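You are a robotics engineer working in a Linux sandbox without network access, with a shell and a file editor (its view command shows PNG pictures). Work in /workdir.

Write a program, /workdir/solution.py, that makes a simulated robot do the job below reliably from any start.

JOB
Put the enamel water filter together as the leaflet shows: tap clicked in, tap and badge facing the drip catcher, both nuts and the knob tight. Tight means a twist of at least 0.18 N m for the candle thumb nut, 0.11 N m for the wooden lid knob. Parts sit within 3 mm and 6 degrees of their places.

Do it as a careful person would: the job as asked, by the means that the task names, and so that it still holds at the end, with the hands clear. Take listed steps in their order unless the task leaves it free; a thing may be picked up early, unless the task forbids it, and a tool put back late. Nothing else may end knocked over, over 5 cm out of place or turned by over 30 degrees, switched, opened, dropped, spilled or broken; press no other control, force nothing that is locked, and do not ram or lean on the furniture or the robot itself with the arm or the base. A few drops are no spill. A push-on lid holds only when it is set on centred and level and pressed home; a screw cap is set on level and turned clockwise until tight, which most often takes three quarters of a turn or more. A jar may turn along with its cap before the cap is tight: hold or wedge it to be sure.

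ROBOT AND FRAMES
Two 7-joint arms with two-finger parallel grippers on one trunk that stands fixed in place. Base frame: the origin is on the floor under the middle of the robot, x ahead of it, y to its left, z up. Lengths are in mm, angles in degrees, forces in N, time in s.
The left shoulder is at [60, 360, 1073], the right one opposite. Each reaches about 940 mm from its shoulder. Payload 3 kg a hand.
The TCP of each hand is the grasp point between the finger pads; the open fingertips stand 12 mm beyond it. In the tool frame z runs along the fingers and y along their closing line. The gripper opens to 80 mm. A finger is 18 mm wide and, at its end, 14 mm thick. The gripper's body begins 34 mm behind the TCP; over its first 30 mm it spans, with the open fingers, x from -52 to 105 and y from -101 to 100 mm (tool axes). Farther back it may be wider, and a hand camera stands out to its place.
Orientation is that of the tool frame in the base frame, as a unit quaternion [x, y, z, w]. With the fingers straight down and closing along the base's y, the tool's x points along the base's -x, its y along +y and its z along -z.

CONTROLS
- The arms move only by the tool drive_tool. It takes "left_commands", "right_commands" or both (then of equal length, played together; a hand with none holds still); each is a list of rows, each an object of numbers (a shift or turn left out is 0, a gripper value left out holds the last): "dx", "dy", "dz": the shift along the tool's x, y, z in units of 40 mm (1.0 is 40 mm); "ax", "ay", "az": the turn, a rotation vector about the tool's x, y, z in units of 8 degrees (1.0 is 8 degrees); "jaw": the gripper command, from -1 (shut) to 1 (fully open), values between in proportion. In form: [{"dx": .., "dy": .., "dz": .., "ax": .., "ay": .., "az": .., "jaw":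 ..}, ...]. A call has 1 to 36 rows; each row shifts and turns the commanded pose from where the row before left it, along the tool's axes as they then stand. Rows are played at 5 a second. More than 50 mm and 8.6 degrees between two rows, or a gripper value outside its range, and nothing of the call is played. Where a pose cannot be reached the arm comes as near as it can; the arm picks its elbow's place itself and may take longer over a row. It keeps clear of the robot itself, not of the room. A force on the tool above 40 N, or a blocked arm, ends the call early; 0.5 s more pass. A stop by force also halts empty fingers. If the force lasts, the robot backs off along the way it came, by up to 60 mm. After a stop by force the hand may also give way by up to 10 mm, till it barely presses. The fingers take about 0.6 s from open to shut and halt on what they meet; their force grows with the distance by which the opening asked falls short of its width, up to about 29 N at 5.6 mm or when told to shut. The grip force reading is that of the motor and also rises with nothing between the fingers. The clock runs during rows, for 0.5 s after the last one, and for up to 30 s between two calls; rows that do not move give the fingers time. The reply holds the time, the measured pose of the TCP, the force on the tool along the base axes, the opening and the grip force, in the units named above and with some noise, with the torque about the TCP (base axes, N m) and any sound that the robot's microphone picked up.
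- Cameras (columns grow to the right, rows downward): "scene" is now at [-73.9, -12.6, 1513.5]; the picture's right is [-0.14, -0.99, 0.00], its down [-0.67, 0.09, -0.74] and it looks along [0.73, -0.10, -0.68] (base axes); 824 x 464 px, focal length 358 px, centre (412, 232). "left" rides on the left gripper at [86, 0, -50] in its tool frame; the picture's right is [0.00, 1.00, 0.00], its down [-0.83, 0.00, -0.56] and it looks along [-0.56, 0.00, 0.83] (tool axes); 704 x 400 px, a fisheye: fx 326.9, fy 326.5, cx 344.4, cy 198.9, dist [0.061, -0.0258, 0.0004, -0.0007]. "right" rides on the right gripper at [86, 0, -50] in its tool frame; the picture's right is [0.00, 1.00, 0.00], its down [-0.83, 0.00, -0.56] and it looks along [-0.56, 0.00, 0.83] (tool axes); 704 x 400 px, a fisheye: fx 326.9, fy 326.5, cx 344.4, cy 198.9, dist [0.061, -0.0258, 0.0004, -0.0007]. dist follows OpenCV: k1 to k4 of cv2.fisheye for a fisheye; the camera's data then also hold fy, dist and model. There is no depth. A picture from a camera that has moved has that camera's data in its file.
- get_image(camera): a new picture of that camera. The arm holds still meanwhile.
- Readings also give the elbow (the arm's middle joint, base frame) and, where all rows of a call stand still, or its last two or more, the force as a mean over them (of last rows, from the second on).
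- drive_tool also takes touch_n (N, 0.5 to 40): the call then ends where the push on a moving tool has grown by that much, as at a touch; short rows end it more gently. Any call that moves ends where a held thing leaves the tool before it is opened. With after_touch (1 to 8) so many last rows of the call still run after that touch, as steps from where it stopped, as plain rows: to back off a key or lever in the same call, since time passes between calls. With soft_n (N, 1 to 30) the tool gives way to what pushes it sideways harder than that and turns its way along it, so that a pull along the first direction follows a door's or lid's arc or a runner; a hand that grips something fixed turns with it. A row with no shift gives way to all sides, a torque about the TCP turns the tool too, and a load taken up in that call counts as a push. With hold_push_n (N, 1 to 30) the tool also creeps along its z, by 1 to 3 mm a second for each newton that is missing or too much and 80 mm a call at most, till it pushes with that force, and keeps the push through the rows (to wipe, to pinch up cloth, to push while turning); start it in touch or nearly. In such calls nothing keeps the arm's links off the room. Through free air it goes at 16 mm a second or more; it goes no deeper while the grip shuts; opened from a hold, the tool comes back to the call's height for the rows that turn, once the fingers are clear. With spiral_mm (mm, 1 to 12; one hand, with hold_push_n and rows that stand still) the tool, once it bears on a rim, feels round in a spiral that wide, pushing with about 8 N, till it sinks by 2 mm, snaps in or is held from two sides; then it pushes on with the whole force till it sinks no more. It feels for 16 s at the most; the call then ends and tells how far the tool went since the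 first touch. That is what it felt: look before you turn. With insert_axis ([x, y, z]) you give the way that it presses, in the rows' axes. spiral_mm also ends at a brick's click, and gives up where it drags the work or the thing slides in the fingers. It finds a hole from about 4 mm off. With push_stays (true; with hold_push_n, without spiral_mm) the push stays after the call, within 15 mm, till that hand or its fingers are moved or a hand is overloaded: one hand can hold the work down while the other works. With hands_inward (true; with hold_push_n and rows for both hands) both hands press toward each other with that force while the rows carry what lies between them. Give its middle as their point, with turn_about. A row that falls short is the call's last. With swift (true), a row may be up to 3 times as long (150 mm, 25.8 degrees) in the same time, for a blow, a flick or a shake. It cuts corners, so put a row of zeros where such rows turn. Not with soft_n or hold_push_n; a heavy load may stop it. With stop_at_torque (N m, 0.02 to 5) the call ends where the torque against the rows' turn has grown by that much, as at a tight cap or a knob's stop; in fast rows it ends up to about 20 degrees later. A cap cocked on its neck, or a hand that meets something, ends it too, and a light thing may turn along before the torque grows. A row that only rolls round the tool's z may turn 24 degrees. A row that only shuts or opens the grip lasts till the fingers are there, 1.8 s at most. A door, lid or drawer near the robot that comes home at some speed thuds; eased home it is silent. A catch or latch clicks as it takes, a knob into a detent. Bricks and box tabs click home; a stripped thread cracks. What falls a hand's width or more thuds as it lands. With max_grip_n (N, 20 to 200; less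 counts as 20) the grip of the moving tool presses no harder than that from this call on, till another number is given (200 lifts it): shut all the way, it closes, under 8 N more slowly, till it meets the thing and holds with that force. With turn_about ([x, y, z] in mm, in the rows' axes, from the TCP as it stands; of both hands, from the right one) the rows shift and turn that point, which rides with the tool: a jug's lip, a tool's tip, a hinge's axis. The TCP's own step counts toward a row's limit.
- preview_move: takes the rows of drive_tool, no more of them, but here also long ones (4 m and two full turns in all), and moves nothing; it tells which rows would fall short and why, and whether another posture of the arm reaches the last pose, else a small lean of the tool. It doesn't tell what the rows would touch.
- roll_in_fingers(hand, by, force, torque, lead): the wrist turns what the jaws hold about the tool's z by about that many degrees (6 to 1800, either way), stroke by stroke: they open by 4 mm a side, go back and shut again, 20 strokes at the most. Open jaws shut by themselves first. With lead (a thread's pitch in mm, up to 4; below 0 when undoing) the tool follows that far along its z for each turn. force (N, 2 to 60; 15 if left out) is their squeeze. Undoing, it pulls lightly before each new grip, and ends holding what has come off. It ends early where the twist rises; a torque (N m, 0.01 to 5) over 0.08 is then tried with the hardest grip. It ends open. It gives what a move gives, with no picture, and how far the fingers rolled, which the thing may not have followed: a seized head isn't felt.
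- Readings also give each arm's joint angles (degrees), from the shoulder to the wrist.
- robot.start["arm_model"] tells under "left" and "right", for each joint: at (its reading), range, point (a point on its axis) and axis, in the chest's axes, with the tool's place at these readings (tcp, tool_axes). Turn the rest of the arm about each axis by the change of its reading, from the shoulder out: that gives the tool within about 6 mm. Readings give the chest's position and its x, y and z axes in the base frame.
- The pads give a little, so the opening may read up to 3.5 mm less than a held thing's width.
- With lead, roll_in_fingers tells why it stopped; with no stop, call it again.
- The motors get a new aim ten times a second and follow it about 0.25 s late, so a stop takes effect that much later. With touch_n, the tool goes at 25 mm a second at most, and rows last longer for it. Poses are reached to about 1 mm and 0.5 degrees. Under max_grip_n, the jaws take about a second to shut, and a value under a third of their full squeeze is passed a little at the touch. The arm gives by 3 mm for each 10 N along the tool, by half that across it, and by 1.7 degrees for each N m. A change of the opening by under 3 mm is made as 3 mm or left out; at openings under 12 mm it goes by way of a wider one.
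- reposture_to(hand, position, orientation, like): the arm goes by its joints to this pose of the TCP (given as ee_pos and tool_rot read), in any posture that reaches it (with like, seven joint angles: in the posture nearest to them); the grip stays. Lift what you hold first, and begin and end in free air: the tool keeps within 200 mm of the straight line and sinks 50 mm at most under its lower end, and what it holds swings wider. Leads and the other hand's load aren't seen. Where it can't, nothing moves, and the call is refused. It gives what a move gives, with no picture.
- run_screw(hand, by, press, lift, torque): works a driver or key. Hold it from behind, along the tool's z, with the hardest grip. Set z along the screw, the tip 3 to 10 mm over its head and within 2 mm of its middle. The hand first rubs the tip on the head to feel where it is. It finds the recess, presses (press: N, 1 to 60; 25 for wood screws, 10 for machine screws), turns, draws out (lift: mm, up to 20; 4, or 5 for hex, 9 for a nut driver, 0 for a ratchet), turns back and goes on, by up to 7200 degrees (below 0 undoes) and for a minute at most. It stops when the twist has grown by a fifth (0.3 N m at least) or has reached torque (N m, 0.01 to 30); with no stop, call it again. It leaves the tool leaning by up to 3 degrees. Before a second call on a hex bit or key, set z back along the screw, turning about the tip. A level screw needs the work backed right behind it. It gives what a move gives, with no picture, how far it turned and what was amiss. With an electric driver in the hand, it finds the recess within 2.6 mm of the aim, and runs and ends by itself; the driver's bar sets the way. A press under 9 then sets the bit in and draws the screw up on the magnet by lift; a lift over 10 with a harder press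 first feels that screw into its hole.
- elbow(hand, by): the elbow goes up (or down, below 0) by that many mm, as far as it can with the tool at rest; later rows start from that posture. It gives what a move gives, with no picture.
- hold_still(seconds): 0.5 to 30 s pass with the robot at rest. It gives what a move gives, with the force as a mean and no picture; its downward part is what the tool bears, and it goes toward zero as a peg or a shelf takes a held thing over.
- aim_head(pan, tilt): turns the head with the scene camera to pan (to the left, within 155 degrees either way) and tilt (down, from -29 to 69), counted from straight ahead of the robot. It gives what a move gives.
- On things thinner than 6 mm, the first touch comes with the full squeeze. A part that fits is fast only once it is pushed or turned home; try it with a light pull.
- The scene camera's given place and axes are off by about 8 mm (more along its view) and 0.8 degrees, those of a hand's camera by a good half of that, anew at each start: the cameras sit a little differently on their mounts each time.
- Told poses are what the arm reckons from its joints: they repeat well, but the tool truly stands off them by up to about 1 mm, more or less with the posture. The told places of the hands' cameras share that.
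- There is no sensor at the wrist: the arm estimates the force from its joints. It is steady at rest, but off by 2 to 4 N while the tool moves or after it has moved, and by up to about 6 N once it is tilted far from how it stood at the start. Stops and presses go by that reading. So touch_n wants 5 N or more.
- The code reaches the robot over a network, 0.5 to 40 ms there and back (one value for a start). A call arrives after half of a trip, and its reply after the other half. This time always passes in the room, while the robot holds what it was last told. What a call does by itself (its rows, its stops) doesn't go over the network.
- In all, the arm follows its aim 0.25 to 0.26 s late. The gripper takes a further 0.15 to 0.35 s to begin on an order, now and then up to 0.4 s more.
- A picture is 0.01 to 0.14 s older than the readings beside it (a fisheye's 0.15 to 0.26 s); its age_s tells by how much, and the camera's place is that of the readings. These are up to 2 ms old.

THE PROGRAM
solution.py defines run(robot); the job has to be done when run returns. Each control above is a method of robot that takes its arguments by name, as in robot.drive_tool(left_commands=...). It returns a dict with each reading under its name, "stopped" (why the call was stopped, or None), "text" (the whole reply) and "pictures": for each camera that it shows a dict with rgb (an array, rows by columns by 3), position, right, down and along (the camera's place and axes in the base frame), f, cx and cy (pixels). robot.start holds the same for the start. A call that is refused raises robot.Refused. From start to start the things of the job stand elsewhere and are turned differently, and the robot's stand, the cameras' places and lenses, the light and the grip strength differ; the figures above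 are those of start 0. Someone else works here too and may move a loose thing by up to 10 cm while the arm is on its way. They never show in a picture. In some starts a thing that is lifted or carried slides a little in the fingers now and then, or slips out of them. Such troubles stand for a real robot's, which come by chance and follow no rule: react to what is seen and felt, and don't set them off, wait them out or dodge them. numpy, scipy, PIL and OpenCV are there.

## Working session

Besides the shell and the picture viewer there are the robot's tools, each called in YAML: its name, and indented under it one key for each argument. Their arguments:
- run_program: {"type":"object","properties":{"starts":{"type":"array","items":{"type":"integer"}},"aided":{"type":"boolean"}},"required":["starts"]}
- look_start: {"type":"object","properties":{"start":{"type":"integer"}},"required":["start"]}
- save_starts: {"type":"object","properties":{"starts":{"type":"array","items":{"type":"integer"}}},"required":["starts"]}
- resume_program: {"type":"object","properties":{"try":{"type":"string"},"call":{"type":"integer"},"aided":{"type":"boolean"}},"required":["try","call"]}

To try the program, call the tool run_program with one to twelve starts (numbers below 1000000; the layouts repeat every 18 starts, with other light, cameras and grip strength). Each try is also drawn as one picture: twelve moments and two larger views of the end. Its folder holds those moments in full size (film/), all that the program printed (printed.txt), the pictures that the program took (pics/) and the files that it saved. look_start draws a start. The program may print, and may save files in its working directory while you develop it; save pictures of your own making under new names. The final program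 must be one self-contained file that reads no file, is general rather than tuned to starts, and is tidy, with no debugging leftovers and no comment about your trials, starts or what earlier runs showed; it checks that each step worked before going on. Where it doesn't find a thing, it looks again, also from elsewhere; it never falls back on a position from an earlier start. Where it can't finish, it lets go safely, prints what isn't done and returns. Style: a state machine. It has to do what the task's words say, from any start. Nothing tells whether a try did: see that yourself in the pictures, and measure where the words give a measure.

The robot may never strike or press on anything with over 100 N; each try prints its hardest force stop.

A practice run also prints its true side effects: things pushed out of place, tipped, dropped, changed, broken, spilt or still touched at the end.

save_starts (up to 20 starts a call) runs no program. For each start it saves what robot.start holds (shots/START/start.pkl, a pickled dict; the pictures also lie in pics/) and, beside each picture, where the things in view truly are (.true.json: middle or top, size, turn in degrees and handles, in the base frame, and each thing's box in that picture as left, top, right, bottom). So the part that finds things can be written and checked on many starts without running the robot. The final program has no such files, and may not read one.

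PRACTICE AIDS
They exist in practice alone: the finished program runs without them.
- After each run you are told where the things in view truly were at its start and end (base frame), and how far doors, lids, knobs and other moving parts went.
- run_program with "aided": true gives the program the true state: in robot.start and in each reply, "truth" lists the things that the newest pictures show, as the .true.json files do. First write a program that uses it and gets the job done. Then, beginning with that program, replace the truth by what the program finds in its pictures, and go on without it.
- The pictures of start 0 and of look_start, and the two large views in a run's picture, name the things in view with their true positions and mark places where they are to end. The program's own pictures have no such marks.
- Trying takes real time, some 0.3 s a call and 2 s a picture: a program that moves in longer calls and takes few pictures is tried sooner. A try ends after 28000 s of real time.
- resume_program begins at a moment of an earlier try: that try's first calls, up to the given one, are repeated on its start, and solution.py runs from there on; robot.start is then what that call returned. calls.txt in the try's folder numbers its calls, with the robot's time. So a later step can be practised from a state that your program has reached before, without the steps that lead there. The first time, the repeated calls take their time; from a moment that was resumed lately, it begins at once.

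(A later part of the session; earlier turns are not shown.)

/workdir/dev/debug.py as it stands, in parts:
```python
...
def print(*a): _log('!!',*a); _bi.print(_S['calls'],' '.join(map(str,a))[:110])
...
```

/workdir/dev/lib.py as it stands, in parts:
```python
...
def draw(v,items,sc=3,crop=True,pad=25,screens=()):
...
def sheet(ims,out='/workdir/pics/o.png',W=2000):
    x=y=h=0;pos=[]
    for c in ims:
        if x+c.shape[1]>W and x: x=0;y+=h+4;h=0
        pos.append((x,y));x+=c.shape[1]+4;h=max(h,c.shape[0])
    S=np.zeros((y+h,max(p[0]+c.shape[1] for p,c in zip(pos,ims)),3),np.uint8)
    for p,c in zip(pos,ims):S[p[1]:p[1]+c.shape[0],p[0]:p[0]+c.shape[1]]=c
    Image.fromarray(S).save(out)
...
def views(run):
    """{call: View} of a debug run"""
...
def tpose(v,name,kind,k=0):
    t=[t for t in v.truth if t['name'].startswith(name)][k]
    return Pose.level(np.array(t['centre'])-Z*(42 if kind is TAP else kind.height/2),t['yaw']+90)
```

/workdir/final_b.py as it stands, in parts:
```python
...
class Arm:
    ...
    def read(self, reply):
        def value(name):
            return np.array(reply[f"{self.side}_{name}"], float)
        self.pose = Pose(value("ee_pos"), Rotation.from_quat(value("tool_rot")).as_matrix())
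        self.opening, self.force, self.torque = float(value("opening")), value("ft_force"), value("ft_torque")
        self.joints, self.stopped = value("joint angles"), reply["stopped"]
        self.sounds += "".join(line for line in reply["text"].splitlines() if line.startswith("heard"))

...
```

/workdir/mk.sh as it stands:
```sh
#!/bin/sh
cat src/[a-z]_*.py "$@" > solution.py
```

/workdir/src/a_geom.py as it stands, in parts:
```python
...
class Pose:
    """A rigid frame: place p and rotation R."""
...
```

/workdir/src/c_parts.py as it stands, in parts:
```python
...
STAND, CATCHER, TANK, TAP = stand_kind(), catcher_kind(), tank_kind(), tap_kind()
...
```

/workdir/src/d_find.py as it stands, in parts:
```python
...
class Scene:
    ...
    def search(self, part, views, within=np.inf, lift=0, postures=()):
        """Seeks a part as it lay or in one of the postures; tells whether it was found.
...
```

```bash
cd /workdir && awk '$1<=260' runs/078_start21/log.txt | grep -v "route\|see \|stroke" | cut -c1-150 | grep -v "== place\|== fit_tap" | head -48; diff <(head -656 runs/077_start21/calls.txt) <(head -656 runs/078_start21/calls.txt) | head -5
```

```text
   0    0 == fit_nuts
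   7 1170     turn tank False 1.1 0/54 err [-0.2  0.2  0. ] yaw -0.9
   7 1170     turn top chamber True 3.3 40/40 err [0.  0.4 0. ] yaw -0.7
  10 1172     turn tank False 1.1 0/54 err [-0.2  0.2  0. ] yaw -0.9
  10 1172     turn top chamber True 3.5 40/40 err [0.2 0.4 0. ] yaw -0.5
  13 1176     turn tank False 1.1 0/54 err [-0.1  0.2  0. ] yaw -0.9
  13 1176     turn top chamber True 3.1 40/40 err [0.2 0.5 0. ] yaw -0.9
  13 1176   plan thumb nut 2.8 left [629. 464. 746.] yaw -36 lean 0 -> [ 705.   -8. 1025.] yaw -87 lean 0
  33 1210     hold thumb nut True 36/54 [-0.3  0.2  0.4] [ 0.1 -0.1 -0. ] err [ 0.6  0.2 -0.6] tilt 180
  39 1216     hold thumb nut True 34/54 [-0.3  0.2  0.5] [ 0.1 -0.1 -0. ] err [ 0.8  1.3 -0.5] tilt 180
  45 1220     hold thumb nut True 36/54 [-0.3  0.2  0.2] [ 0.1 -0.1 -0. ] err [ 0.7  1.2 -0.2] tilt 180
  49 1227    lowered to -3.1 above [ 704.6   -7.4 1022.5] F [ 0.5 -1.2 -0.1] open 28.8
  50 1228    pressed {} [ 704.8   -7.2 1008. ] [-0.3 -0.6  3.9]
  52 1230     hold thumb nut True 29/45 [-0.4  0.1  0.5] [ 0.1 -0.1 -0. ] err [-0.1  0.3 -0.4] tilt 180
  52 1230 !! fit_nuts: the thumb nut slides over the thread, as one does that is upside down
  52 1230 == recover
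  57 1241     hold thumb nut True 36/54 [-0.4  0.2 -1.4] [ 0.  -0.2 30. ] err [-0.8  0.7 -0.7] tilt 180
  59 1249    lowered to -0.5 above [629.4 464.7 746.1] F [0.8 0.9 8.7] open 29.0
  63 1254 == take_stock
  85 1280   stock missing []
  92 1287     turn tank False 1.1 0/54 err [-0.2  0.4  0. ] yaw -0.9
  92 1287     turn top chamber True 3.5 40/40 err [0.6 1.1 0. ] yaw -0.5
  95 1290     turn tank False 1.0 2/54 err [-0.3  0.4  0. ] yaw -1.0
  95 1290     turn top chamber True 3.4 40/40 err [0.4 1.1 0. ] yaw -0.6
  98 1293     turn tank False 1.1 2/54 err [-0.2  0.3  0. ] yaw -0.9
  98 1293     turn top chamber True 3.5 40/40 err [0.8 1.2 0. ] yaw -0.5
  98 1293 == stand_up
  98 1293   plan thumb nut 8.1 left [629. 464. 748.] yaw -141 lean 24 -> [648. 530. 750.] yaw -111 lean 46
 107 1322     search thumb nut False   [ 626.8 -448.   730. ] tilt 0.0 err [ 0.8 -0.   0. ]
 116 1334     hold thumb nut True 39/39 [ 9.7  0.3 15. ] [ -0.1 -20.6   0. ] err [-0.3  0.9 -0.6] yaw 59.1 tilt 110
 118 1342    lowered to -1.0 above [647.2 528.9 749.5] F [ 1.  -0.8  0.1] open 28.8
 122 1347   plan thumb nut 8.8 left [650. 540. 748.] yaw 66 lean 46 -> [776. 207. 748.] yaw -99 lean 24
 138 1380     search lid knob False   [ 705.2 -532.1  730. ] tilt 0.0 err [ 0.2 -0.1  0. ]
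 138 1380     hold thumb nut True 14/17 [-4.3  0.1  0. ] [-0.3 24.2  0. ] err [-0.3  1.9 -0.7] tilt 20
 140 1388    lowered to -0.4 above [776.1 207.9 748. ] F [ 1.7 -1.   1.4] open 29.0
 144 1393 == fit_nuts
 152 1405     turn tank False 1.1 0/54 err [-0.5  0.7  0. ] yaw -0.9
 152 1405     turn top chamber True 3.3 40/40 err [0.6 1.2 0. ] yaw -0.7
 155 1408     turn tank False 1.1 0/54 err [-0.5  0.8  0. ] yaw -0.9
 155 1408     turn top chamber True 3.5 40/40 err [0.9 1.2 0. ] yaw -0.5
 158 1411     turn tank False 1.1 0/54 err [-0.5  0.8  0. ] yaw -0.9
 158 1411     turn top chamber True 3.3 40/40 err [0.9 1.2 0. ] yaw -0.7
 158 1411   plan thumb nut 2.8 left [776. 205. 746.] yaw -84 lean 0 -> [ 706.   -8. 1025.] yaw -87 lean 0
 175 1439     hold thumb nut True 52/52 [-0.3  0.1  0.3] [0.2 0.  0. ] err [ 0.4  0.9 -0.1]
 181 1444     hold thumb nut True 44/51 [-0.2  0.1  0.2] [0.2 0.  0. ] err [ 0.6  0.7 -0.1] tilt 1
 186 1450    lowered to 8.8 above [ 703.8   -4.6 1025.1] F [ 2.4 -4.1  1.4] open 27.9
 187 1451    pressed {} [ 703.7   -4.4 1025. ] [ 1.9 -5.3  7.3]
 189 1452     hold thumb nut True 47/52 [-0.4  0.3 -0.2] [0.2 0.  0. ] err [-0.1  1.3  0.2]
331,387c331,387
< 331 628.5 s drive_tool
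< 332 633.3 s drive_tool
< 333 634.4 s hold_still
< 334 634.4 s get_image
```

View /workdir/runs/078_start21/film.png

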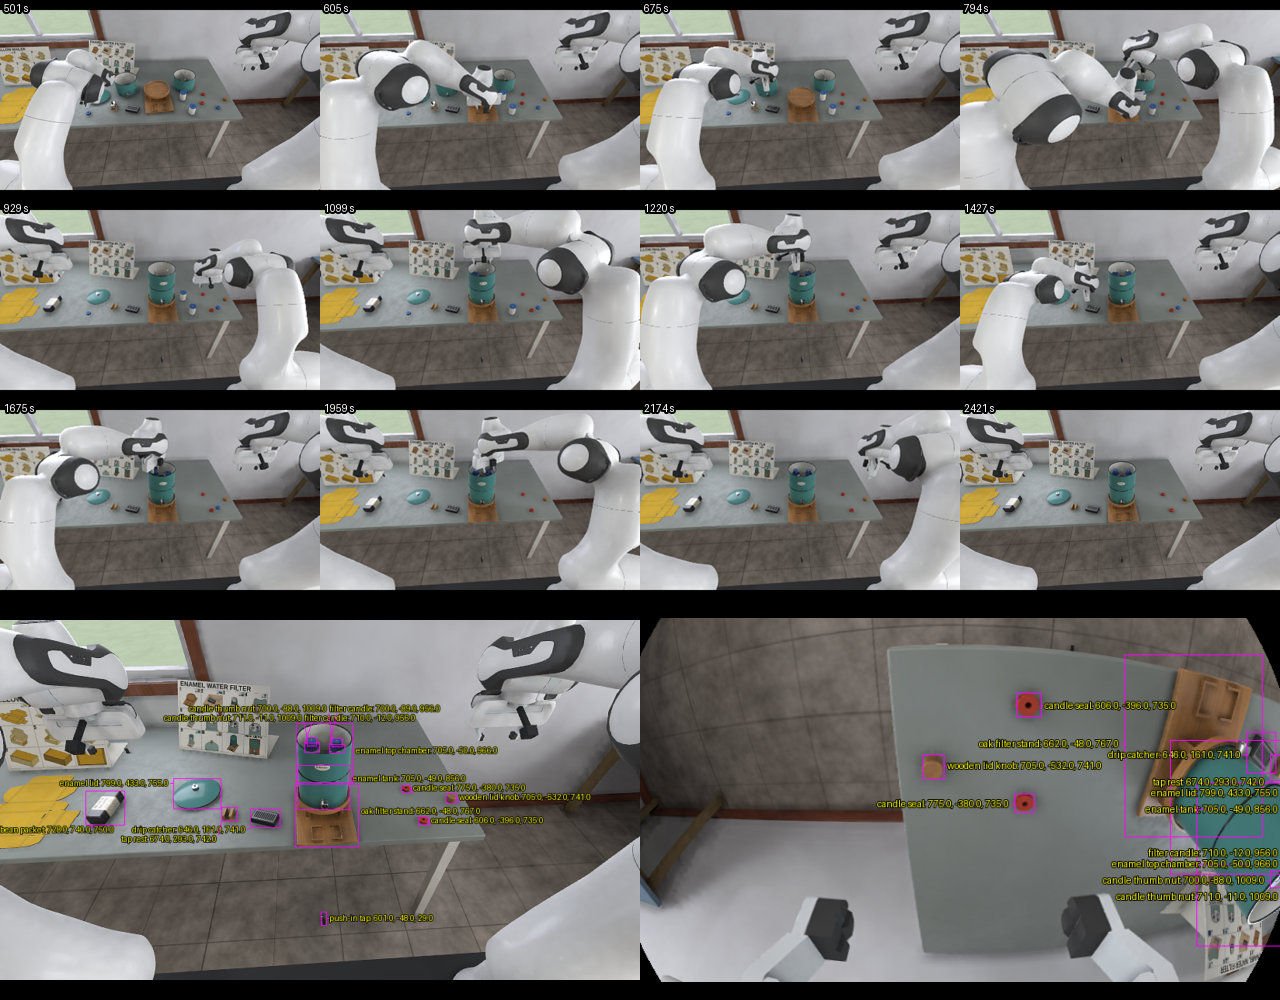

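```bash
cd /workdir && cp -r src src_bak_078 && ./mk.sh dev/debug.py && cat an.sh
```

```text
#!/bin/bash
# an.sh RUN : events and odd holds of all starts of a run
for d in runs/$1_*; do echo "# $d"; grep -E '!!|STOP|heard' $d/log.txt | grep -v -e snap -e 'put together' | cut -c1-170; python3 - $d <<'P'
import sys,re
out=[];cur=[]
for l in open(sys.argv[1]+'/log.txt'):
    m=re.search(r'hold (.*) (True|False) (\d+)/(\d+) \[(.*?)\] \[(.*?)\](.*)',l)
    if m:
        p=list(map(float,m[5].split())); r=list(map(float,m[6].split()))
        if abs(p[2])>3.5 or max(map(abs,r))>6 or m[2]=='False' or int(m[3])<0.35*int(m[4]): print(l.rstrip()[:150])
    m=re.search(r'err \[(.*?)\]',l)
    if m and ' see ' in l:
        e=list(map(float,m[1].split())); h,x=map(int,re.search(r'(\d+)/(\d+)',l).groups())
        if 2<max(map(abs,e)) and h>0.6*x and h>=12: print(l.rstrip()[:150])
    if 'confirm' in l and 'False' in l or 'pushed False' in l or ' search ' in l: print(l.rstrip()[:150])
    m=re.search(r'stroke (\d+).*twist (\S+)',l)
    if m:
        if float(m[2])>0.12: cur.append(m[2][1:])
    elif cur and ('see' in l or 'plan' in l): out.append(' '.join(cur)); cur=[]
print('   twists:',' | '.join(out))
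P
done
```

run_program:
  starts: [4000,4001,4002,4003,4004,4005,4006,4007,4008,4009,4010,4011]
  aided: true

```text
start 4000: the program ran to its end; ended at 1985 s after 1192 calls; force stops 0; side effects: none; picture: runs/079_start4000/film.png
truly, at the start (base frame, mm): oak filter stand middle [776.0, -110.0, 767.0], turned -90.0 degrees; drip catcher middle [625.0, 61.0, 741.0], turned 67.0 degrees; enamel tank middle [876.0, 120.0, 790.0], turned -103.0 degrees; enamel top chamber middle [875.0, -346.0, 790.0], turned -160.0 degrees; candle seal middle [596.0, -253.0, 735.0], turned 95.0 degrees; filter candle middle [655.0, -370.0, 766.0], turned -133.0 degrees; candle seal middle [841.0, -493.0, 735.0], turned -144.0 degrees; filter candle middle [691.0, -502.0, 766.0], turned 140.0 degrees; enamel lid middle [722.0, 355.0, 755.0], turned -79.0 degrees; push-in tap middle [607.0, 177.0, 772.0], turned -112.0 degrees; candle thumb nut middle [591.0, -189.0, 737.0], turned 30.0 degrees; candle thumb nut middle [573.0, -468.0, 737.0], turned -126.0 degrees; wooden lid knob middle [613.0, -611.0, 741.0], turned -79.0 degrees; tap rest middle [600.0, 180.0, 742.0], turned -112.0 degrees
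truly, at the end (base frame, mm): oak filter stand middle [665.0, -65.0, 767.0], turned -92.0 degrees; drip catcher middle [562.0, -61.0, 755.0], turned 88.0 degrees; enamel tank middle [710.0, -66.0, 856.0], turned -90.0 degrees; enamel top chamber middle [709.0, -67.0, 966.0], turned -92.0 degrees; enamel lid middle [709.0, -66.0, 1044.0], turned -122.0 degrees; push-in tap middle [591.0, -65.0, 837.0], turned -90.0 degrees; wooden lid knob middle [709.0, -66.0, 1070.0], turned 88.0 degrees; bean packet middle [728.0, 640.0, 750.0], turned -6.0 degrees
truly, parts that move: yellow mailer right inner wall turns from 90 (shut) to 0 (open) degrees: 0 at the start, 0 to 0 on the way, 0 at the end; yellow mailer right wall top turns from 90 (shut) to 0 (open) degrees: 0 at the start, 0 to 0 on the way, 0 at the end
46 place_stand: the fingers did not close on the thumb nut
1192 The water filter is put together.

start 4001: the program ran to its end; ended at 1843 s after 1093 calls; force stops 0; side effects: none; picture: runs/079_start4001/film.png
truly, at the start (base frame, mm): oak filter stand middle [776.0, 90.0, 767.0], turned -90.0 degrees; drip catcher middle [608.0, 270.0, 741.0], turned 20.0 degrees; enamel tank middle [803.0, 307.0, 790.0], turned -92.0 degrees; enamel top chamber middle [889.0, -171.0, 790.0], turned -21.0 degrees; candle seal middle [651.0, -84.0, 735.0], turned -33.0 degrees; filter candle middle [582.0, -45.0, 766.0], turned -119.0 degrees; candle seal middle [583.0, 157.0, 735.0], turned 59.0 degrees; filter candle middle [628.0, -154.0, 766.0], turned -41.0 degrees; enamel lid middle [801.0, 549.0, 755.0], turned -135.0 degrees; push-in tap middle [624.0, 451.0, 772.0], turned -92.0 degrees; candle thumb nut middle [728.0, -194.0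, 737.0], turned 9.0 degrees; candle thumb nut middle [617.0, -340.0, 737.0], turned -172.0 degrees; wooden lid knob middle [691.0, -311.0, 741.0], turned 60.0 degrees; tap rest middle [616.0, 451.0, 742.0], turned -92.0 degrees
truly, at the end (base frame, mm): oak filter stand middle [665.0, -6.0, 767.0], turned -88.0 degrees; drip catcher middle [561.0, -10.0, 755.0], turned -88.0 degrees; enamel tank middle [709.0, -4.0, 856.0], turned -87.0 degrees; enamel top chamber middle [708.0, -4.0, 966.0], turned -89.0 degrees; enamel lid middle [708.0, -4.0, 1044.0], turned 134.0 degrees; push-in tap middle [591.0, -10.0, 837.0], turned -87.0 degrees; wooden lid knob middle [708.0, -4.0, 1070.0], turned 29.0 degrees; tap rest middle [616.0, 451.0, 742.0], turned -92.0 degrees
1093 The water filter is put together.

start 4002: the program ran to its end; ended at 1894 s after 1186 calls; force stops 0; side effects: none; picture: runs/079_start4002/film.png
truly, at the start (base frame, mm): oak filter stand middle [740.0, -28.0, 767.0], turned -88.0 degrees; drip catcher middle [601.0, 232.0, 741.0], turned -86.0 degrees; enamel tank middle [865.0, 210.0, 790.0], turned -83.0 degrees; enamel top chamber middle [850.0, -284.0, 790.0], turned -152.0 degrees; candle seal middle [653.0, -296.0, 735.0], turned -96.0 degrees; filter candle middle [587.0, -467.0, 766.0], turned -152.0 degrees; candle seal middle [582.0, -176.0, 735.0], turned -58.0 degrees; filter candle middle [644.0, -238.0, 766.0], turned -172.0 degrees; enamel lid middle [728.0, 513.0, 755.0], turned 140.0 degrees; push-in tap middle [690.0, 333.0, 772.0], turned -59.0 degrees; candle thumb nut middle [573.0, -238.0, 737.0], turned -45.0 degrees; candle thumb nut middle [693.0, -387.0, 737.0], turned -96.0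 degrees; wooden lid knob middle [561.0, -66.0, 741.0], turned 89.0 degrees; tap rest middle [684.0, 329.0, 742.0], turned -59.0 degrees
truly, at the end (base frame, mm): oak filter stand middle [666.0, -39.0, 767.0], turned -90.0 degrees; drip catcher middle [562.0, -39.0, 755.0], turned -90.0 degrees; enamel tank middle [709.0, -38.0, 856.0], turned -90.0 degrees; enamel top chamber middle [708.0, -40.0, 966.0], turned -90.0 degrees; enamel lid middle [707.0, -40.0, 1044.0], turned 91.0 degrees; push-in tap middle [591.0, -39.0, 837.0], turned -90.0 degrees; wooden lid knob middle [707.0, -40.0, 1070.0], turned -170.0 degrees; tap rest middle [684.0, 329.0, 742.0], turned -59.0 degrees; bean packet middle [728.0, 740.0, 750.0], turned -6.0 degrees
truly, parts that move: yellow mailer right inner wall turns from 90 (shut) to 0 (open) degrees: 0 at the start, 0 to 0 on the way, 0 at the end
1186 The water filter is put together.

start 4003: the program ran to its end; ended at 1742 s after 1000 calls; force stops 0; side effects: none; picture: runs/079_start4003/film.png
truly, at the start (base frame, mm): oak filter stand middle [820.0, 33.0, 767.0], turned -94.0 degrees; drip catcher middle [687.0, 280.0, 741.0], turned -136.0 degrees; enamel tank middle [839.0, 280.0, 790.0], turned -91.0 degrees; enamel top chamber middle [816.0, -210.0, 790.0], turned -87.0 degrees; candle seal middle [571.0, -114.0, 735.0], turned 109.0 degrees; filter candle middle [654.0, -122.0, 766.0], turned -153.0 degrees; candle seal middle [854.0, -342.0, 735.0], turned -156.0 degrees; filter candle middle [648.0, -346.0, 766.0], turned 51.0 degrees; enamel lid middle [824.0, 542.0, 755.0], turned -45.0 degrees; push-in tap middle [695.0, 371.0, 772.0], turned -81.0 degrees; candle thumb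 nut middle [628.0, 8.0, 737.0], turned -14.0 degrees; candle thumb nut middle [648.0, -280.0, 737.0], turned -67.0 degrees; wooden lid knob middle [665.0, -412.0, 741.0], turned 74.0 degrees; tap rest middle [687.0, 370.0, 742.0], turned -81.0 degrees
truly, at the end (base frame, mm): oak filter stand middle [664.0, 20.0, 767.0], turned -90.0 degrees; drip catcher middle [560.0, 20.0, 755.0], turned -90.0 degrees; enamel tank middle [708.0, 20.0, 856.0], turned -88.0 degrees; enamel top chamber middle [709.0, 20.0, 966.0], turned -90.0 degrees; enamel lid middle [709.0, 20.0, 1044.0], turned -152.0 degrees; push-in tap middle [590.0, 17.0, 837.0], turned -88.0 degrees; wooden lid knob middle [709.0, 20.0, 1070.0], turned -153.0 degrees; tap rest middle [687.0, 370.0, 742.0], turned -81.0 degrees
1000 The water filter is put together.

start 4004: the program ran to its end; ended at 2268 s after 1459 calls; force stops 0; side effects: none; picture: runs/079_start4004/film.png
truly, at the start (base frame, mm): oak filter stand middle [839.0, -13.0, 767.0], turned -89.0 degrees; drip catcher middle [606.0, 187.0, 741.0], turned 172.0 degrees; enamel tank middle [774.0, 247.0, 790.0], turned -88.0 degrees; enamel top chamber middle [823.0, -265.0, 790.0], turned 14.0 degrees; candle seal middle [612.0, 67.0, 735.0], turned 45.0 degrees; filter candle middle [575.0, -214.0, 766.0], turned -79.0 degrees; candle seal middle [677.0, -346.0, 735.0], turned -164.0 degrees; filter candle middle [762.0, -420.0, 766.0], turned 123.0 degrees; enamel lid middle [795.0, 502.0, 755.0], turned 156.0 degrees; push-in tap middle [615.0, 327.0, 772.0], turned -55.0 degrees; candle thumb nut middle [570.0, -293.0, 737.0], turned 125.0 degrees; candle thumb nut middle [774.0, -519.0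, 737.0], turned -26.0 degrees; wooden lid knob middle [612.0, -123.0, 741.0], turned -91.0 degrees; tap rest middle [609.0, 322.0, 742.0], turned -55.0 degrees
truly, at the end (base frame, mm): oak filter stand middle [666.0, -49.0, 767.0], turned -89.0 degrees; drip catcher middle [562.0, -49.0, 755.0], turned 91.0 degrees; enamel tank middle [710.0, -48.0, 856.0], turned -90.0 degrees; enamel top chamber middle [708.0, -49.0, 966.0], turned -89.0 degrees; enamel lid middle [709.0, -50.0, 1044.0], turned 125.0 degrees; push-in tap middle [591.0, -48.0, 837.0], turned -90.0 degrees; wooden lid knob middle [709.0, -50.0, 1070.0], turned -77.0 degrees; tap rest middle [609.0, 322.0, 742.0], turned -55.0 degrees; bean packet middle [728.0, 740.0, 750.0], turned -6.0 degrees
truly, parts that move: yellow mailer right inner wall turns from 90 (shut) to 0 (open) degrees: 0 at the start, 0 to 0 on the way, 0 at the end
1216 place_lid: the lid is no longer in the fingers
1459 The water filter is put together.

start 4005: the program ran to its end; ended at 1817 s after 1099 calls; force stops 0; side effects: none; picture: runs/079_start4005/film.png
truly, at the start (base frame, mm): oak filter stand middle [789.0, 26.0, 767.0], turned -87.0 degrees; drip catcher middle [655.0, 213.0, 741.0], turned 94.0 degrees; enamel tank middle [839.0, 309.0, 790.0], turned -84.0 degrees; enamel top chamber middle [838.0, -227.0, 790.0], turned -89.0 degrees; candle seal middle [586.0, -8.0, 735.0], turned -139.0 degrees; filter candle middle [662.0, -444.0, 766.0], turned 154.0 degrees; candle seal middle [646.0, -130.0, 735.0], turned 10.0 degrees; filter candle middle [814.0, -369.0, 766.0], turned -21.0 degrees; enamel lid middle [715.0, 551.0, 755.0], turned 62.0 degrees; push-in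 tap middle [645.0, 323.0, 772.0], turned -112.0 degrees; candle thumb nut middle [688.0, -184.0, 737.0], turned 60.0 degrees; candle thumb nut middle [558.0, 110.0, 737.0], turned 139.0 degrees; wooden lid knob middle [633.0, -294.0, 741.0], turned -173.0 degrees; tap rest middle [638.0, 326.0, 742.0], turned -112.0 degrees
truly, at the end (base frame, mm): oak filter stand middle [666.0, -37.0, 767.0], turned -83.0 degrees; drip catcher middle [563.0, -50.0, 755.0], turned 97.0 degrees; enamel tank middle [710.0, -32.0, 856.0], turned -82.0 degrees; enamel top chamber middle [709.0, -33.0, 966.0], turned -84.0 degrees; enamel lid middle [708.0, -32.0, 1044.0], turned 1.0 degrees; push-in tap middle [593.0, -48.0, 837.0], turned -82.0 degrees; wooden lid knob middle [708.0, -32.0, 1070.0], turned -173.0 degrees; tap rest middle [638.0, 326.0, 742.0], turned -112.0 degrees
truly, parts that move: yellow mailer right inner wall turns from 90 (shut) to 0 (open) degrees: 0 at the start, 0 to 0 on the way, 0 at the end
1099 The water filter is put together.

start 4006: the program ran to its end; ended at 1885 s after 1154 calls; force stops 0; side effects: none; picture: runs/079_start4006/film.png
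truly, at the start (base frame, mm): oak filter stand middle [783.0, -73.0, 767.0], turned -91.0 degrees; drip catcher middle [611.0, 91.0, 741.0], turned -144.0 degrees; enamel tank middle [826.0, 149.0, 790.0], turned -101.0 degrees; enamel top chamber middle [879.0, -331.0, 790.0], turned 122.0 degrees; candle seal middle [589.0, -83.0, 735.0], turned 172.0 degrees; filter candle middle [668.0, -244.0, 766.0], turned -163.0 degrees; candle seal middle [579.0, -167.0, 735.0], turned -37.0 degrees; filter candle middle [679.0, -487.0, 766.0], turned -26.0 degrees; enamel lid middle [775.0, 420.0, 755.0], turned 11.0 degrees; push-in tap middle [593.0, 279.0, 772.0], turned -110.0 degrees; candle thumb nut middle [566.0, -454.0, 737.0], turned 146.0 degrees; candle thumb nut middle [898.0, -517.0, 737.0], turned 115.0 degrees; wooden lid knob middle [628.0, -323.0, 741.0], turned -63.0 degrees; tap rest middle [585.0, 281.0, 742.0], turned -110.0 degrees
truly, at the end (base frame, mm): oak filter stand middle [665.0, -79.0, 767.0], turned -90.0 degrees; drip catcher middle [561.0, -78.0, 755.0], turned 90.0 degrees; enamel tank middle [709.0, -78.0, 856.0], turned -91.0 degrees; enamel top chamber middle [708.0, -79.0, 966.0], turned -90.0 degrees; enamel lid middle [707.0, -80.0, 1044.0], turned -17.0 degrees; push-in tap middle [591.0, -76.0, 837.0], turned -91.0 degrees; wooden lid knob middle [707.0, -80.0, 1070.0], turned 62.0 degrees; tap rest middle [585.0, 281.0, 742.0], turned -110.0 degrees; bean packet middle [728.0, 690.0, 750.0], turned -6.0 degrees
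truly, parts that move: yellow mailer right inner wall turns from 90 (shut) to 0 (open) degrees: 0 at the start, 0 to 0 on the way, 0 at the end
1154 The water filter is put together.

start 4007: the program ran to its end; ended at 611 s after 340 calls; force stops 0; side effects: none; picture: runs/079_start4007/film.png
truly, at the start (base frame, mm): oak filter stand middle [816.0, -42.0, 767.0], turned -96.0 degrees; drip catcher middle [648.0, 145.0, 741.0], turned -170.0 degrees; enamel tank middle [844.0, 239.0, 790.0], turned -81.0 degrees; enamel top chamber middle [849.0, -312.0, 790.0], turned -128.0 degrees; candle seal middle [590.0, 3.0, 735.0], turned 174.0 degrees; filter candle middle [669.0, -394.0, 766.0], turned 65.0 degrees; candle seal middle [625.0, -135.0, 735.0], turned 73.0 degrees; filter candle middle [729.0, -510.0, 766.0], turned 52.0 degrees; enamel lid middle [810.0, 511.0, 755.0], turned -9.0 degrees; push-in tap middle [603.0, 341.0, 772.0], turned -112.0 degrees; candle thumb nut middle [694.0, -284.0, 737.0], turned 0.0 degrees; candle thumb nut middle [592.0, -208.0, 737.0], turned -1.0 degrees; wooden lid knob middle [606.0, -293.0, 741.0], turned -63.0 degrees; tap rest middle [595.0, 344.0, 742.0], turned -112.0 degrees
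truly, at the end (base frame, mm): oak filter stand middle [664.0, -51.0, 767.0], turned -91.0 degrees; drip catcher middle [560.0, -51.0, 755.0], turned 89.0 degrees; enamel tank middle [844.0, 239.0, 790.0], turned -81.0 degrees; enamel top chamber middle [849.0, -312.0, 790.0], turned -128.0 degrees; candle seal middle [633.0, 463.0, 735.0], turned 24.0 degrees; filter candle middle [669.0, -394.0, 766.0], turned 65.0 degrees; candle seal middle [632.0, -491.0, 735.0], turned 72.0 degrees; filter candle middle [729.0, -510.0, 766.0], turned 52.0 degrees; enamel lid middle [810.0, 511.0, 755.0], turned -9.0 degrees; push-in tap middle [603.0, 341.0, 772.0], turned -112.0 degrees; candle thumb nut middle [694.0, -284.0, 737.0], turned 0.0 degrees; candle thumb nut middle [651.0, -221.0, 737.0], turned 15.0 degrees; wooden lid knob middle [606.0, -293.0, 741.0], turned -63.0 degrees; tap rest middle [595.0, 344.0, 742.0], turned -112.0 degrees; bean packet middle [728.0, 740.0, 750.0], turned -6.0 degrees
truly, parts that move: yellow mailer right inner wall turns from 90 (shut) to 0 (open) degrees: 0 at the start, 0 to 0 on the way, 0 at the end
159 place_catcher: no hand can take the drip catcher to its place
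188 place_stand: no hand reaches the stand
219 place_stand: no hand reaches the stand
249 place_stand: no hand reaches the stand
279 place_stand: no hand reaches the stand
309 place_stand: no hand reaches the stand
339 place_stand: no hand reaches the stand
340 Not done: tank, top chamber, lid, filter candle, filter candle, lid knob, thumb nut, thumb nut, candle seal, c

start 4008: the program ran to its end; ended at 1878 s after 1118 calls; force stops 0; side effects: none; picture: runs/079_start4008/film.png
truly, at the start (base frame, mm): oak filter stand middle [775.0, 77.0, 767.0], turned -92.0 degrees; drip catcher middle [672.0, 333.0, 741.0], turned -71.0 degrees; enamel tank middle [839.0, 308.0, 790.0], turned -71.0 degrees; enamel top chamber middle [914.0, -175.0, 790.0], turned 27.0 degrees; candle seal middle [662.0, -77.0, 735.0], turned -28.0 degrees; filter candle middle [595.0, -345.0, 766.0], turned -76.0 degrees; candle seal middle [780.0, -349.0, 735.0], turned -176.0 degrees; filter candle middle [715.0, -144.0, 766.0], turned -140.0 degrees; enamel lid middle [770.0, 559.0, 755.0], turned 103.0 degrees; push-in tap middle [614.0, 437.0, 772.0], turned -55.0 degrees; candle thumb nut middle [593.0, -58.0, 737.0], turned 168.0 degrees; candle thumb nut middle [596.0, -121.0, 737.0], turned 144.0 degrees; wooden lid knob middle [660.0, -297.0, 741.0], turned 63.0 degrees; tap rest middle [608.0, 432.0, 742.0], turned -55.0 degrees
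truly, at the end (base frame, mm): oak filter stand middle [665.0, -7.0, 767.0], turned -83.0 degrees; drip catcher middle [562.0, -20.0, 755.0], turned -83.0 degrees; enamel tank middle [708.0, 0.0, 856.0], turned -83.0 degrees; enamel top chamber middle [707.0, -1.0, 966.0], turned -82.0 degrees; enamel lid middle [708.0, -1.0, 1044.0], turned 15.0 degrees; push-in tap middle [591.0, -15.0, 837.0], turned -83.0 degrees; wooden lid knob middle [708.0, -1.0, 1070.0], turned 124.0 degrees; tap rest middle [608.0, 432.0, 742.0], turned -55.0 degrees
truly, parts that move: yellow mailer right inner wall turns from 90 (shut) to 0 (open) degrees: 0 at the start, 0 to 0 on the way, 0 at the end
1118 The water filter is put together.

start 4009: the program ran to its end; ended at 1705 s after 1045 calls; force stops 0; side effects: none; picture: runs/079_start4009/film.png
truly, at the start (base frame, mm): oak filter stand middle [763.0, -54.0, 767.0], turned -90.0 degrees; drip catcher middle [597.0, 178.0, 741.0], turned 100.0 degrees; enamel tank middle [798.0, 165.0, 790.0], turned -90.0 degrees; enamel top chamber middle [809.0, -301.0, 790.0], turned -89.0 degrees; candle seal middle [624.0, 90.0, 735.0], turned -140.0 degrees; filter candle middle [612.0, -533.0, 766.0], turned 85.0 degrees; candle seal middle [567.0, -208.0, 735.0], turned 114.0 degrees; filter candle middle [738.0, -440.0, 766.0], turned 164.0 degrees; enamel lid middle [820.0, 420.0, 755.0], turned 66.0 degrees; push-in tap middle [609.0, 280.0, 772.0], turned -73.0 degrees; candle thumb nut middle [575.0, -86.0, 737.0], turned 136.0 degrees; candle thumb nut middle [777.0, -520.0, 737.0], turned 43.0 degrees; wooden lid knob middle [670.0, -386.0, 741.0], turned -99.0 degrees; tap rest middle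 [601.0, 277.0, 742.0], turned -73.0 degrees
truly, at the end (base frame, mm): oak filter stand middle [666.0, -68.0, 767.0], turned -89.0 degrees; drip catcher middle [562.0, -70.0, 755.0], turned 91.0 degrees; enamel tank middle [710.0, -68.0, 856.0], turned -87.0 degrees; enamel top chamber middle [710.0, -69.0, 966.0], turned -89.0 degrees; enamel lid middle [711.0, -69.0, 1044.0], turned 32.0 degrees; push-in tap middle [592.0, -73.0, 837.0], turned -87.0 degrees; wooden lid knob middle [711.0, -69.0, 1070.0], turned -103.0 degrees; tap rest middle [601.0, 278.0, 742.0], turned -73.0 degrees; bean packet middle [728.0, 690.0, 750.0], turned -6.0 degrees
truly, parts that move: yellow mailer right inner wall turns from 90 (shut) to 0 (open) degrees: 0 at the start, 0 to 0 on the way, 0 at the end
1045 The water filter is put together.

start 4010: the program ran to its end; ended at 1680 s after 1030 calls; force stops 0; side effects: none; picture: runs/079_start4010/film.png
truly, at the start (base frame, mm): oak filter stand middle [784.0, -18.0, 767.0], turned -85.0 degrees; drip catcher middle [626.0, 234.0, 741.0], turned 122.0 degrees; enamel tank middle [833.0, 204.0, 790.0], turned -88.0 degrees; enamel top chamber middle [794.0, -270.0, 790.0], turned -93.0 degrees; candle seal middle [648.0, -409.0, 735.0], turned 20.0 degrees; filter candle middle [651.0, -171.0, 766.0], turned -169.0 degrees; candle seal middle [550.0, -372.0, 735.0], turned -60.0 degrees; filter candle middle [790.0, -429.0, 766.0], turned 26.0 degrees; enamel lid middle [828.0, 454.0, 755.0], turned -140.0 degrees; push-in tap middle [640.0, 366.0, 772.0], turned -103.0 degrees; candle thumb nut middle [651.0, -336.0, 737.0], turned -140.0 degrees; candle thumb nut middle [670.0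, -533.0, 737.0], turned -129.0 degrees; wooden lid knob middle [622.0, -246.0, 741.0], turned -127.0 degrees; tap rest middle [632.0, 368.0, 742.0], turned -103.0 degrees
truly, at the end (base frame, mm): oak filter stand middle [665.0, -30.0, 767.0], turned -89.0 degrees; drip catcher middle [561.0, -32.0, 755.0], turned 91.0 degrees; enamel tank middle [709.0, -28.0, 856.0], turned -90.0 degrees; enamel top chamber middle [710.0, -27.0, 966.0], turned -92.0 degrees; enamel lid middle [711.0, -26.0, 1044.0], turned 155.0 degrees; push-in tap middle [591.0, -29.0, 837.0], turned -90.0 degrees; wooden lid knob middle [711.0, -26.0, 1070.0], turned -56.0 degrees; tap rest middle [632.0, 368.0, 742.0], turned -103.0 degrees; bean packet middle [728.0, 740.0, 750.0], turned -6.0 degrees
1030 The water filter is put together.

start 4011: the program ran to its end; ended at 1874 s after 1098 calls; force stops 0; side effects: none; picture: runs/079_start4011/film.png
truly, at the start (base frame, mm): oak filter stand middle [764.0, 96.0, 767.0], turned -86.0 degrees; drip catcher middle [577.0, 307.0, 741.0], turned 125.0 degrees; enamel tank middle [757.0, 343.0, 790.0], turned 86.0 degrees; enamel top chamber middle [916.0, -125.0, 790.0], turned 6.0 degrees; candle seal middle [679.0, -96.0, 735.0], turned -44.0 degrees; filter candle middle [698.0, -395.0, 766.0], turned -87.0 degrees; candle seal middle [577.0, 49.0, 735.0], turned 52.0 degrees; filter candle middle [694.0, -174.0, 766.0], turned -140.0 degrees; enamel lid middle [728.0, 617.0, 755.0], turned 52.0 degrees; push-in tap middle [605.0, 423.0, 772.0], turned -61.0 degrees; candle thumb nut middle [576.0, 151.0, 737.0], turned -167.0 degrees; candle thumb nut middle [574.0, -325.0, 737.0], turned -51.0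 degrees; wooden lid knob middle [834.0, -328.0, 741.0], turned -4.0 degrees; tap rest middle [598.0, 419.0, 742.0], turned -61.0 degrees
truly, at the end (base frame, mm): oak filter stand middle [662.0, 14.0, 767.0], turned -89.0 degrees; drip catcher middle [558.0, 12.0, 755.0], turned -89.0 degrees; enamel tank middle [705.0, 16.0, 856.0], turned -89.0 degrees; enamel top chamber middle [705.0, 14.0, 966.0], turned -89.0 degrees; enamel lid middle [705.0, 13.0, 1044.0], turned -45.0 degrees; push-in tap middle [587.0, 13.0, 837.0], turned -89.0 degrees; wooden lid knob middle [705.0, 13.0, 1070.0], turned 104.0 degrees; tap rest middle [598.0, 419.0, 742.0], turned -61.0 degrees
truly, parts that move: yellow mailer right inner wall turns from 90 (shut) to 0 (open) degrees: 0 at the start, 0 to 0 on the way, 0 at the end
1098 The water filter is put together.
```

```bash
cd /workdir && awk '$1>=105 && $1<=200' runs/079_start4007/log.txt | grep -v "route" | cut -c1-160 | head -60; echo; awk '$1>=30 && $1<=85' runs/079_start4000/log.txt | cut -c1-160 | head -24
```

```text
 112  223     hold drip catcher True 100/100 [ 0.1  0.  -0.6] [-0.5 -0.4  0.5] err [ 0.2 -0.2  0.3] yaw -179.7 tilt 8
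 112  223     see stand 41/51 [664.3 -50.5 730.4]  err [0.3 0.5 0.4] yaw 0.4
 118  228     hold drip catcher True 95/100 [ 0.1  0.1 -0.5] [-0.4 -0.4  0.5] err [ 0.1 -0.4  0.8] yaw -179.6 tilt 8
 118  228     see stand 23/38 [663.9 -51.3 730.6]  err [-0.1 -0.3  0.6] yaw 0.8
 124  233     hold drip catcher True 94/100 [ 0.1 -0.1 -0.6] [-0.1 -0.5  0.6] err [0.6 0.  0.2] yaw 180.0 tilt 8
 124  233     see stand 19/38 [664.2 -52.2 730.7]  err [ 0.2 -1.2  0.7] yaw 1.1
 127  235     hold drip catcher True 95/100 [ 0.1 -0.1 -0.6] [-0.2 -0.5  0.6] err [0.4 0.2 0. ] yaw 180.0 tilt 8
 127  235     see stand 20/37 [664.  -51.9 730.6]  err [-0.  -0.9  0.6] yaw 1.3
 129  241    lowered to 0.0 above [558.2 -20.7 771.7] F [ 1.3 -0.9  2. ] open 49.6
 135  251     see stand 104/122 [664.4 -51.2 730.6]  err [ 0.4 -0.2  0.6] yaw 0.3
 135  251     see drip catcher 79/120 [559.1 -51.5 746.4] tilt 1.6 err [-0.6 -0.6  2.3] yaw -179.3
 135  251    confirm drip catcher False
 135  251   plan drip catcher NONE
 135  251   plan drip catcher NONE
 135  251   plan drip catcher NONE
 135  251   plan thumb nut 3.7 right [ 592. -209.  746.] yaw 75 lean 0 -> [ 650. -222.  746.] yaw 90 lean 0
 140  261     see thumb nut 60/60 [ 592.2 -208.9  730.8]  err [ 0.2 -0.9  0.8]
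 144  270     see thumb nut 57/60 [ 591.9 -208.9  730.4]  err [-0.1 -0.9  0.4]
 153  280     hold thumb nut True 51/51 [ 0.2 -0.   0.1] [-0.1 -0.1 -0.1] err [-0.5 -0.1  1. ]
 155  287    lowered to 0.4 above [ 650.6 -221.6  746.5] F [ 0.5  1.4 -0.1] open 28.1
 159  292     see thumb nut 60/60 [ 650.7 -221.5  730.3]  err [-0.3 -0.5  0.3]
 159  292   plan drip catcher NONE
 159  292   plan drip catcher NONE
 159  292   plan drip catcher NONE
 159  292 !! place_catcher: no hand can take the drip catcher to its place
 159  292 == recover
 159  292 == take_stock
 188  331     see drip catcher 337/479 [561.3 -50.6 744.6] tilt 2.1 err [0.9 0.4 0.6] yaw -179.4
 188  331     yaw tank True 8.6 err [-0.1 -0.3  0. ] yaw -0.4
 188  331     yaw top chamber True -38.2 err [0.4 0.2 0. ] yaw -0.2
 188  331   stock missing []
 188  331 == stand_up
 188  331 == place_stand
 188  331   target [662. -10. 730.] 6 []
 188  331   plan stand NONE
 188  331 !! place_stand: no hand reaches the stand
 188  331 == recover
 188  331 == take_stock

  31   40     yaw tank True -14.0 err [-0.8 -0.4  0. ] yaw -1.0
  31   40     yaw top chamber True -69.8 err [ 0.1 -1.1  0. ] yaw 0.2
  31   40   stock missing []
  31   40 == stand_up
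  31   40 == place_stand
  31   40   target [ 662. -110.  730.] 0 ['thumb nut']
  31   40   plan thumb nut 4.9 right [ 590. -190.  746.] yaw 150 lean 0 -> [ 722. -294.  746.] yaw 15 lean 0
  36   78     see thumb nut 60/60 [ 590.6 -190.1  730.6]  err [-0.4 -1.1  0.6]
  40   86     search thumb nut False   [ 590.6 -190.1  730. ] tilt 0.0 err [ 23.6 -80.1   0. ]
  40   86     see thumb nut 0/60 [ 590.6 -190.1  730. ]  err [ 23.6 -80.1   0. ]
  46   93 !! place_stand: the fingers did not close on the thumb nut
  46   93 == recover
  48   97 == take_stock
  79  138     yaw tank True -13.2 err [-0.5 -0.8  0. ] yaw -0.2
  79  138     yaw top chamber True -70.2 err [-0.7 -0.5  0. ] yaw -0.2
  79  138   stock missing []
  79  138 == stand_up
  79  138 == place_stand
  79  138   target [ 662. -110.  730.] 0 ['thumb nut']
  79  138   plan thumb nut 3.5 left [ 567. -111.  746.] yaw 15 lean 0 -> [650. 534. 746.] yaw 75 lean 0
  85  162     see thumb nut 60/60 [ 567.2 -109.8  730.4]  err [0.2 0.2 0.4]
```

```bash
cd /workdir && cat > dev/tconf.py <<'EOF'
import glob,re,numpy as np,collections
R=collections.defaultdict(list)
vec=lambda s:np.array(re.findall(r'\[([^\]]*)\]',s)[-1].split(),float)
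pos=lambda s:np.array(re.findall(r'\[([^\]]*)\]',s)[0].split(),float)
for f in sorted(glob.glob('/workdir/runs/0[567]*/log.txt')):
    L=open(f).read().splitlines()
    for i,l in enumerate(L):
        if ' confirm ' in l and ' see ' in L[i-1] and 'tilt' in L[i-1]:
            s=L[i-1]; name=l.split('confirm ')[1].rsplit(' ',1)[0]; h,x=map(int,re.search(r'(\d+)/(\d+)',s).groups())
            tilt=float(s.split('tilt ')[1].split()[0]); e=vec(s) if 'err' in s else np.full(3,np.nan)
            R[name].append((h/max(x,1),tilt,np.hypot(*e[:2]),e[2],l.endswith('True'),f.split('/')[-2],s.count('tilt')>1))
for k,r in R.items():
    a=np.array([x[:4] for x in r]); print(k,len(r),'support',np.percentile(a[:,0],[0,2,10,50]).round(2),'tilt',np.percentile(a[:,1],[50,90,98,100]).round(1),'err',np.nanpercentile(a[:,2],[50,90,98,100]).round(1),'z',np.nanpercentile(a[:,3],[0,2,50,98,100]).round(1))
    for x in r:
        if not x[4]: print('    ',np.round(x[:4],2),x[5],'truly tilted' if x[6] else '')
EOF
python3 dev/tconf.py
```

```text
drip catcher 77 support [0.62 0.65 0.72 0.78] tilt [0.7 1.2 1.5 2. ] err [0.5 1.1 1.6 1.8] z [-1.3 -1.1  0.   2.   2.3]
     [0.66 1.6  0.85 2.3 ] 079_start4007 
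tank 159 support [0.78 0.81 0.87 0.93] tilt [0.2 0.2 0.3 0.4] err [0.6 1.1 1.3 1.6] z [-0.7 -0.4  0.4  1.5  1.9]
filter candle 150 support [0.7  0.72 0.76 0.8 ] tilt [0.4 0.7 0.8 0.9] err [0.9 1.6 2.  2.5] z [-1.7 -1.5 -0.4  0.4  0.6]
     [0.85 0.3  1.   0.1 ] 051_start73 
lid 69 support [0.86 0.88 0.92 0.97] tilt [0.1 0.2 0.3 0.3] err [0.5 0.9 1.1 1.2] z [-0.3 -0.3  0.6  1.2  1.4]
top chamber 80 support [0.25 0.84 0.92 0.95] tilt [0.1 0.2 1.7 5.8] err [0.7 1.2 1.5 5.8] z [-0.4 -0.4  0.7  1.5  1.6]
     [ 0.25  3.7   5.81 -0.3 ] 055_start74 truly tilted
     [0.93 5.8  0.71 0.9 ] 056_start105 truly tilted
```

```bash
cd /workdir/dev && cat > tc2.py <<'EOF'
from lib import *
V=views('079_start4007'); v=V[135]
p=tpose(v,'drip',CATCHER); s=tpose(v,'oak',STAND)
sheet([draw(v,[(CATCHER.shape,p)],sc=4,pad=40),draw(v,[(CATCHER.shape,Pose([559.1,-51.5,746.4],p.R))],sc=4,pad=40)])
EOF
python3 tc2.py
```

```text
(no output)
```

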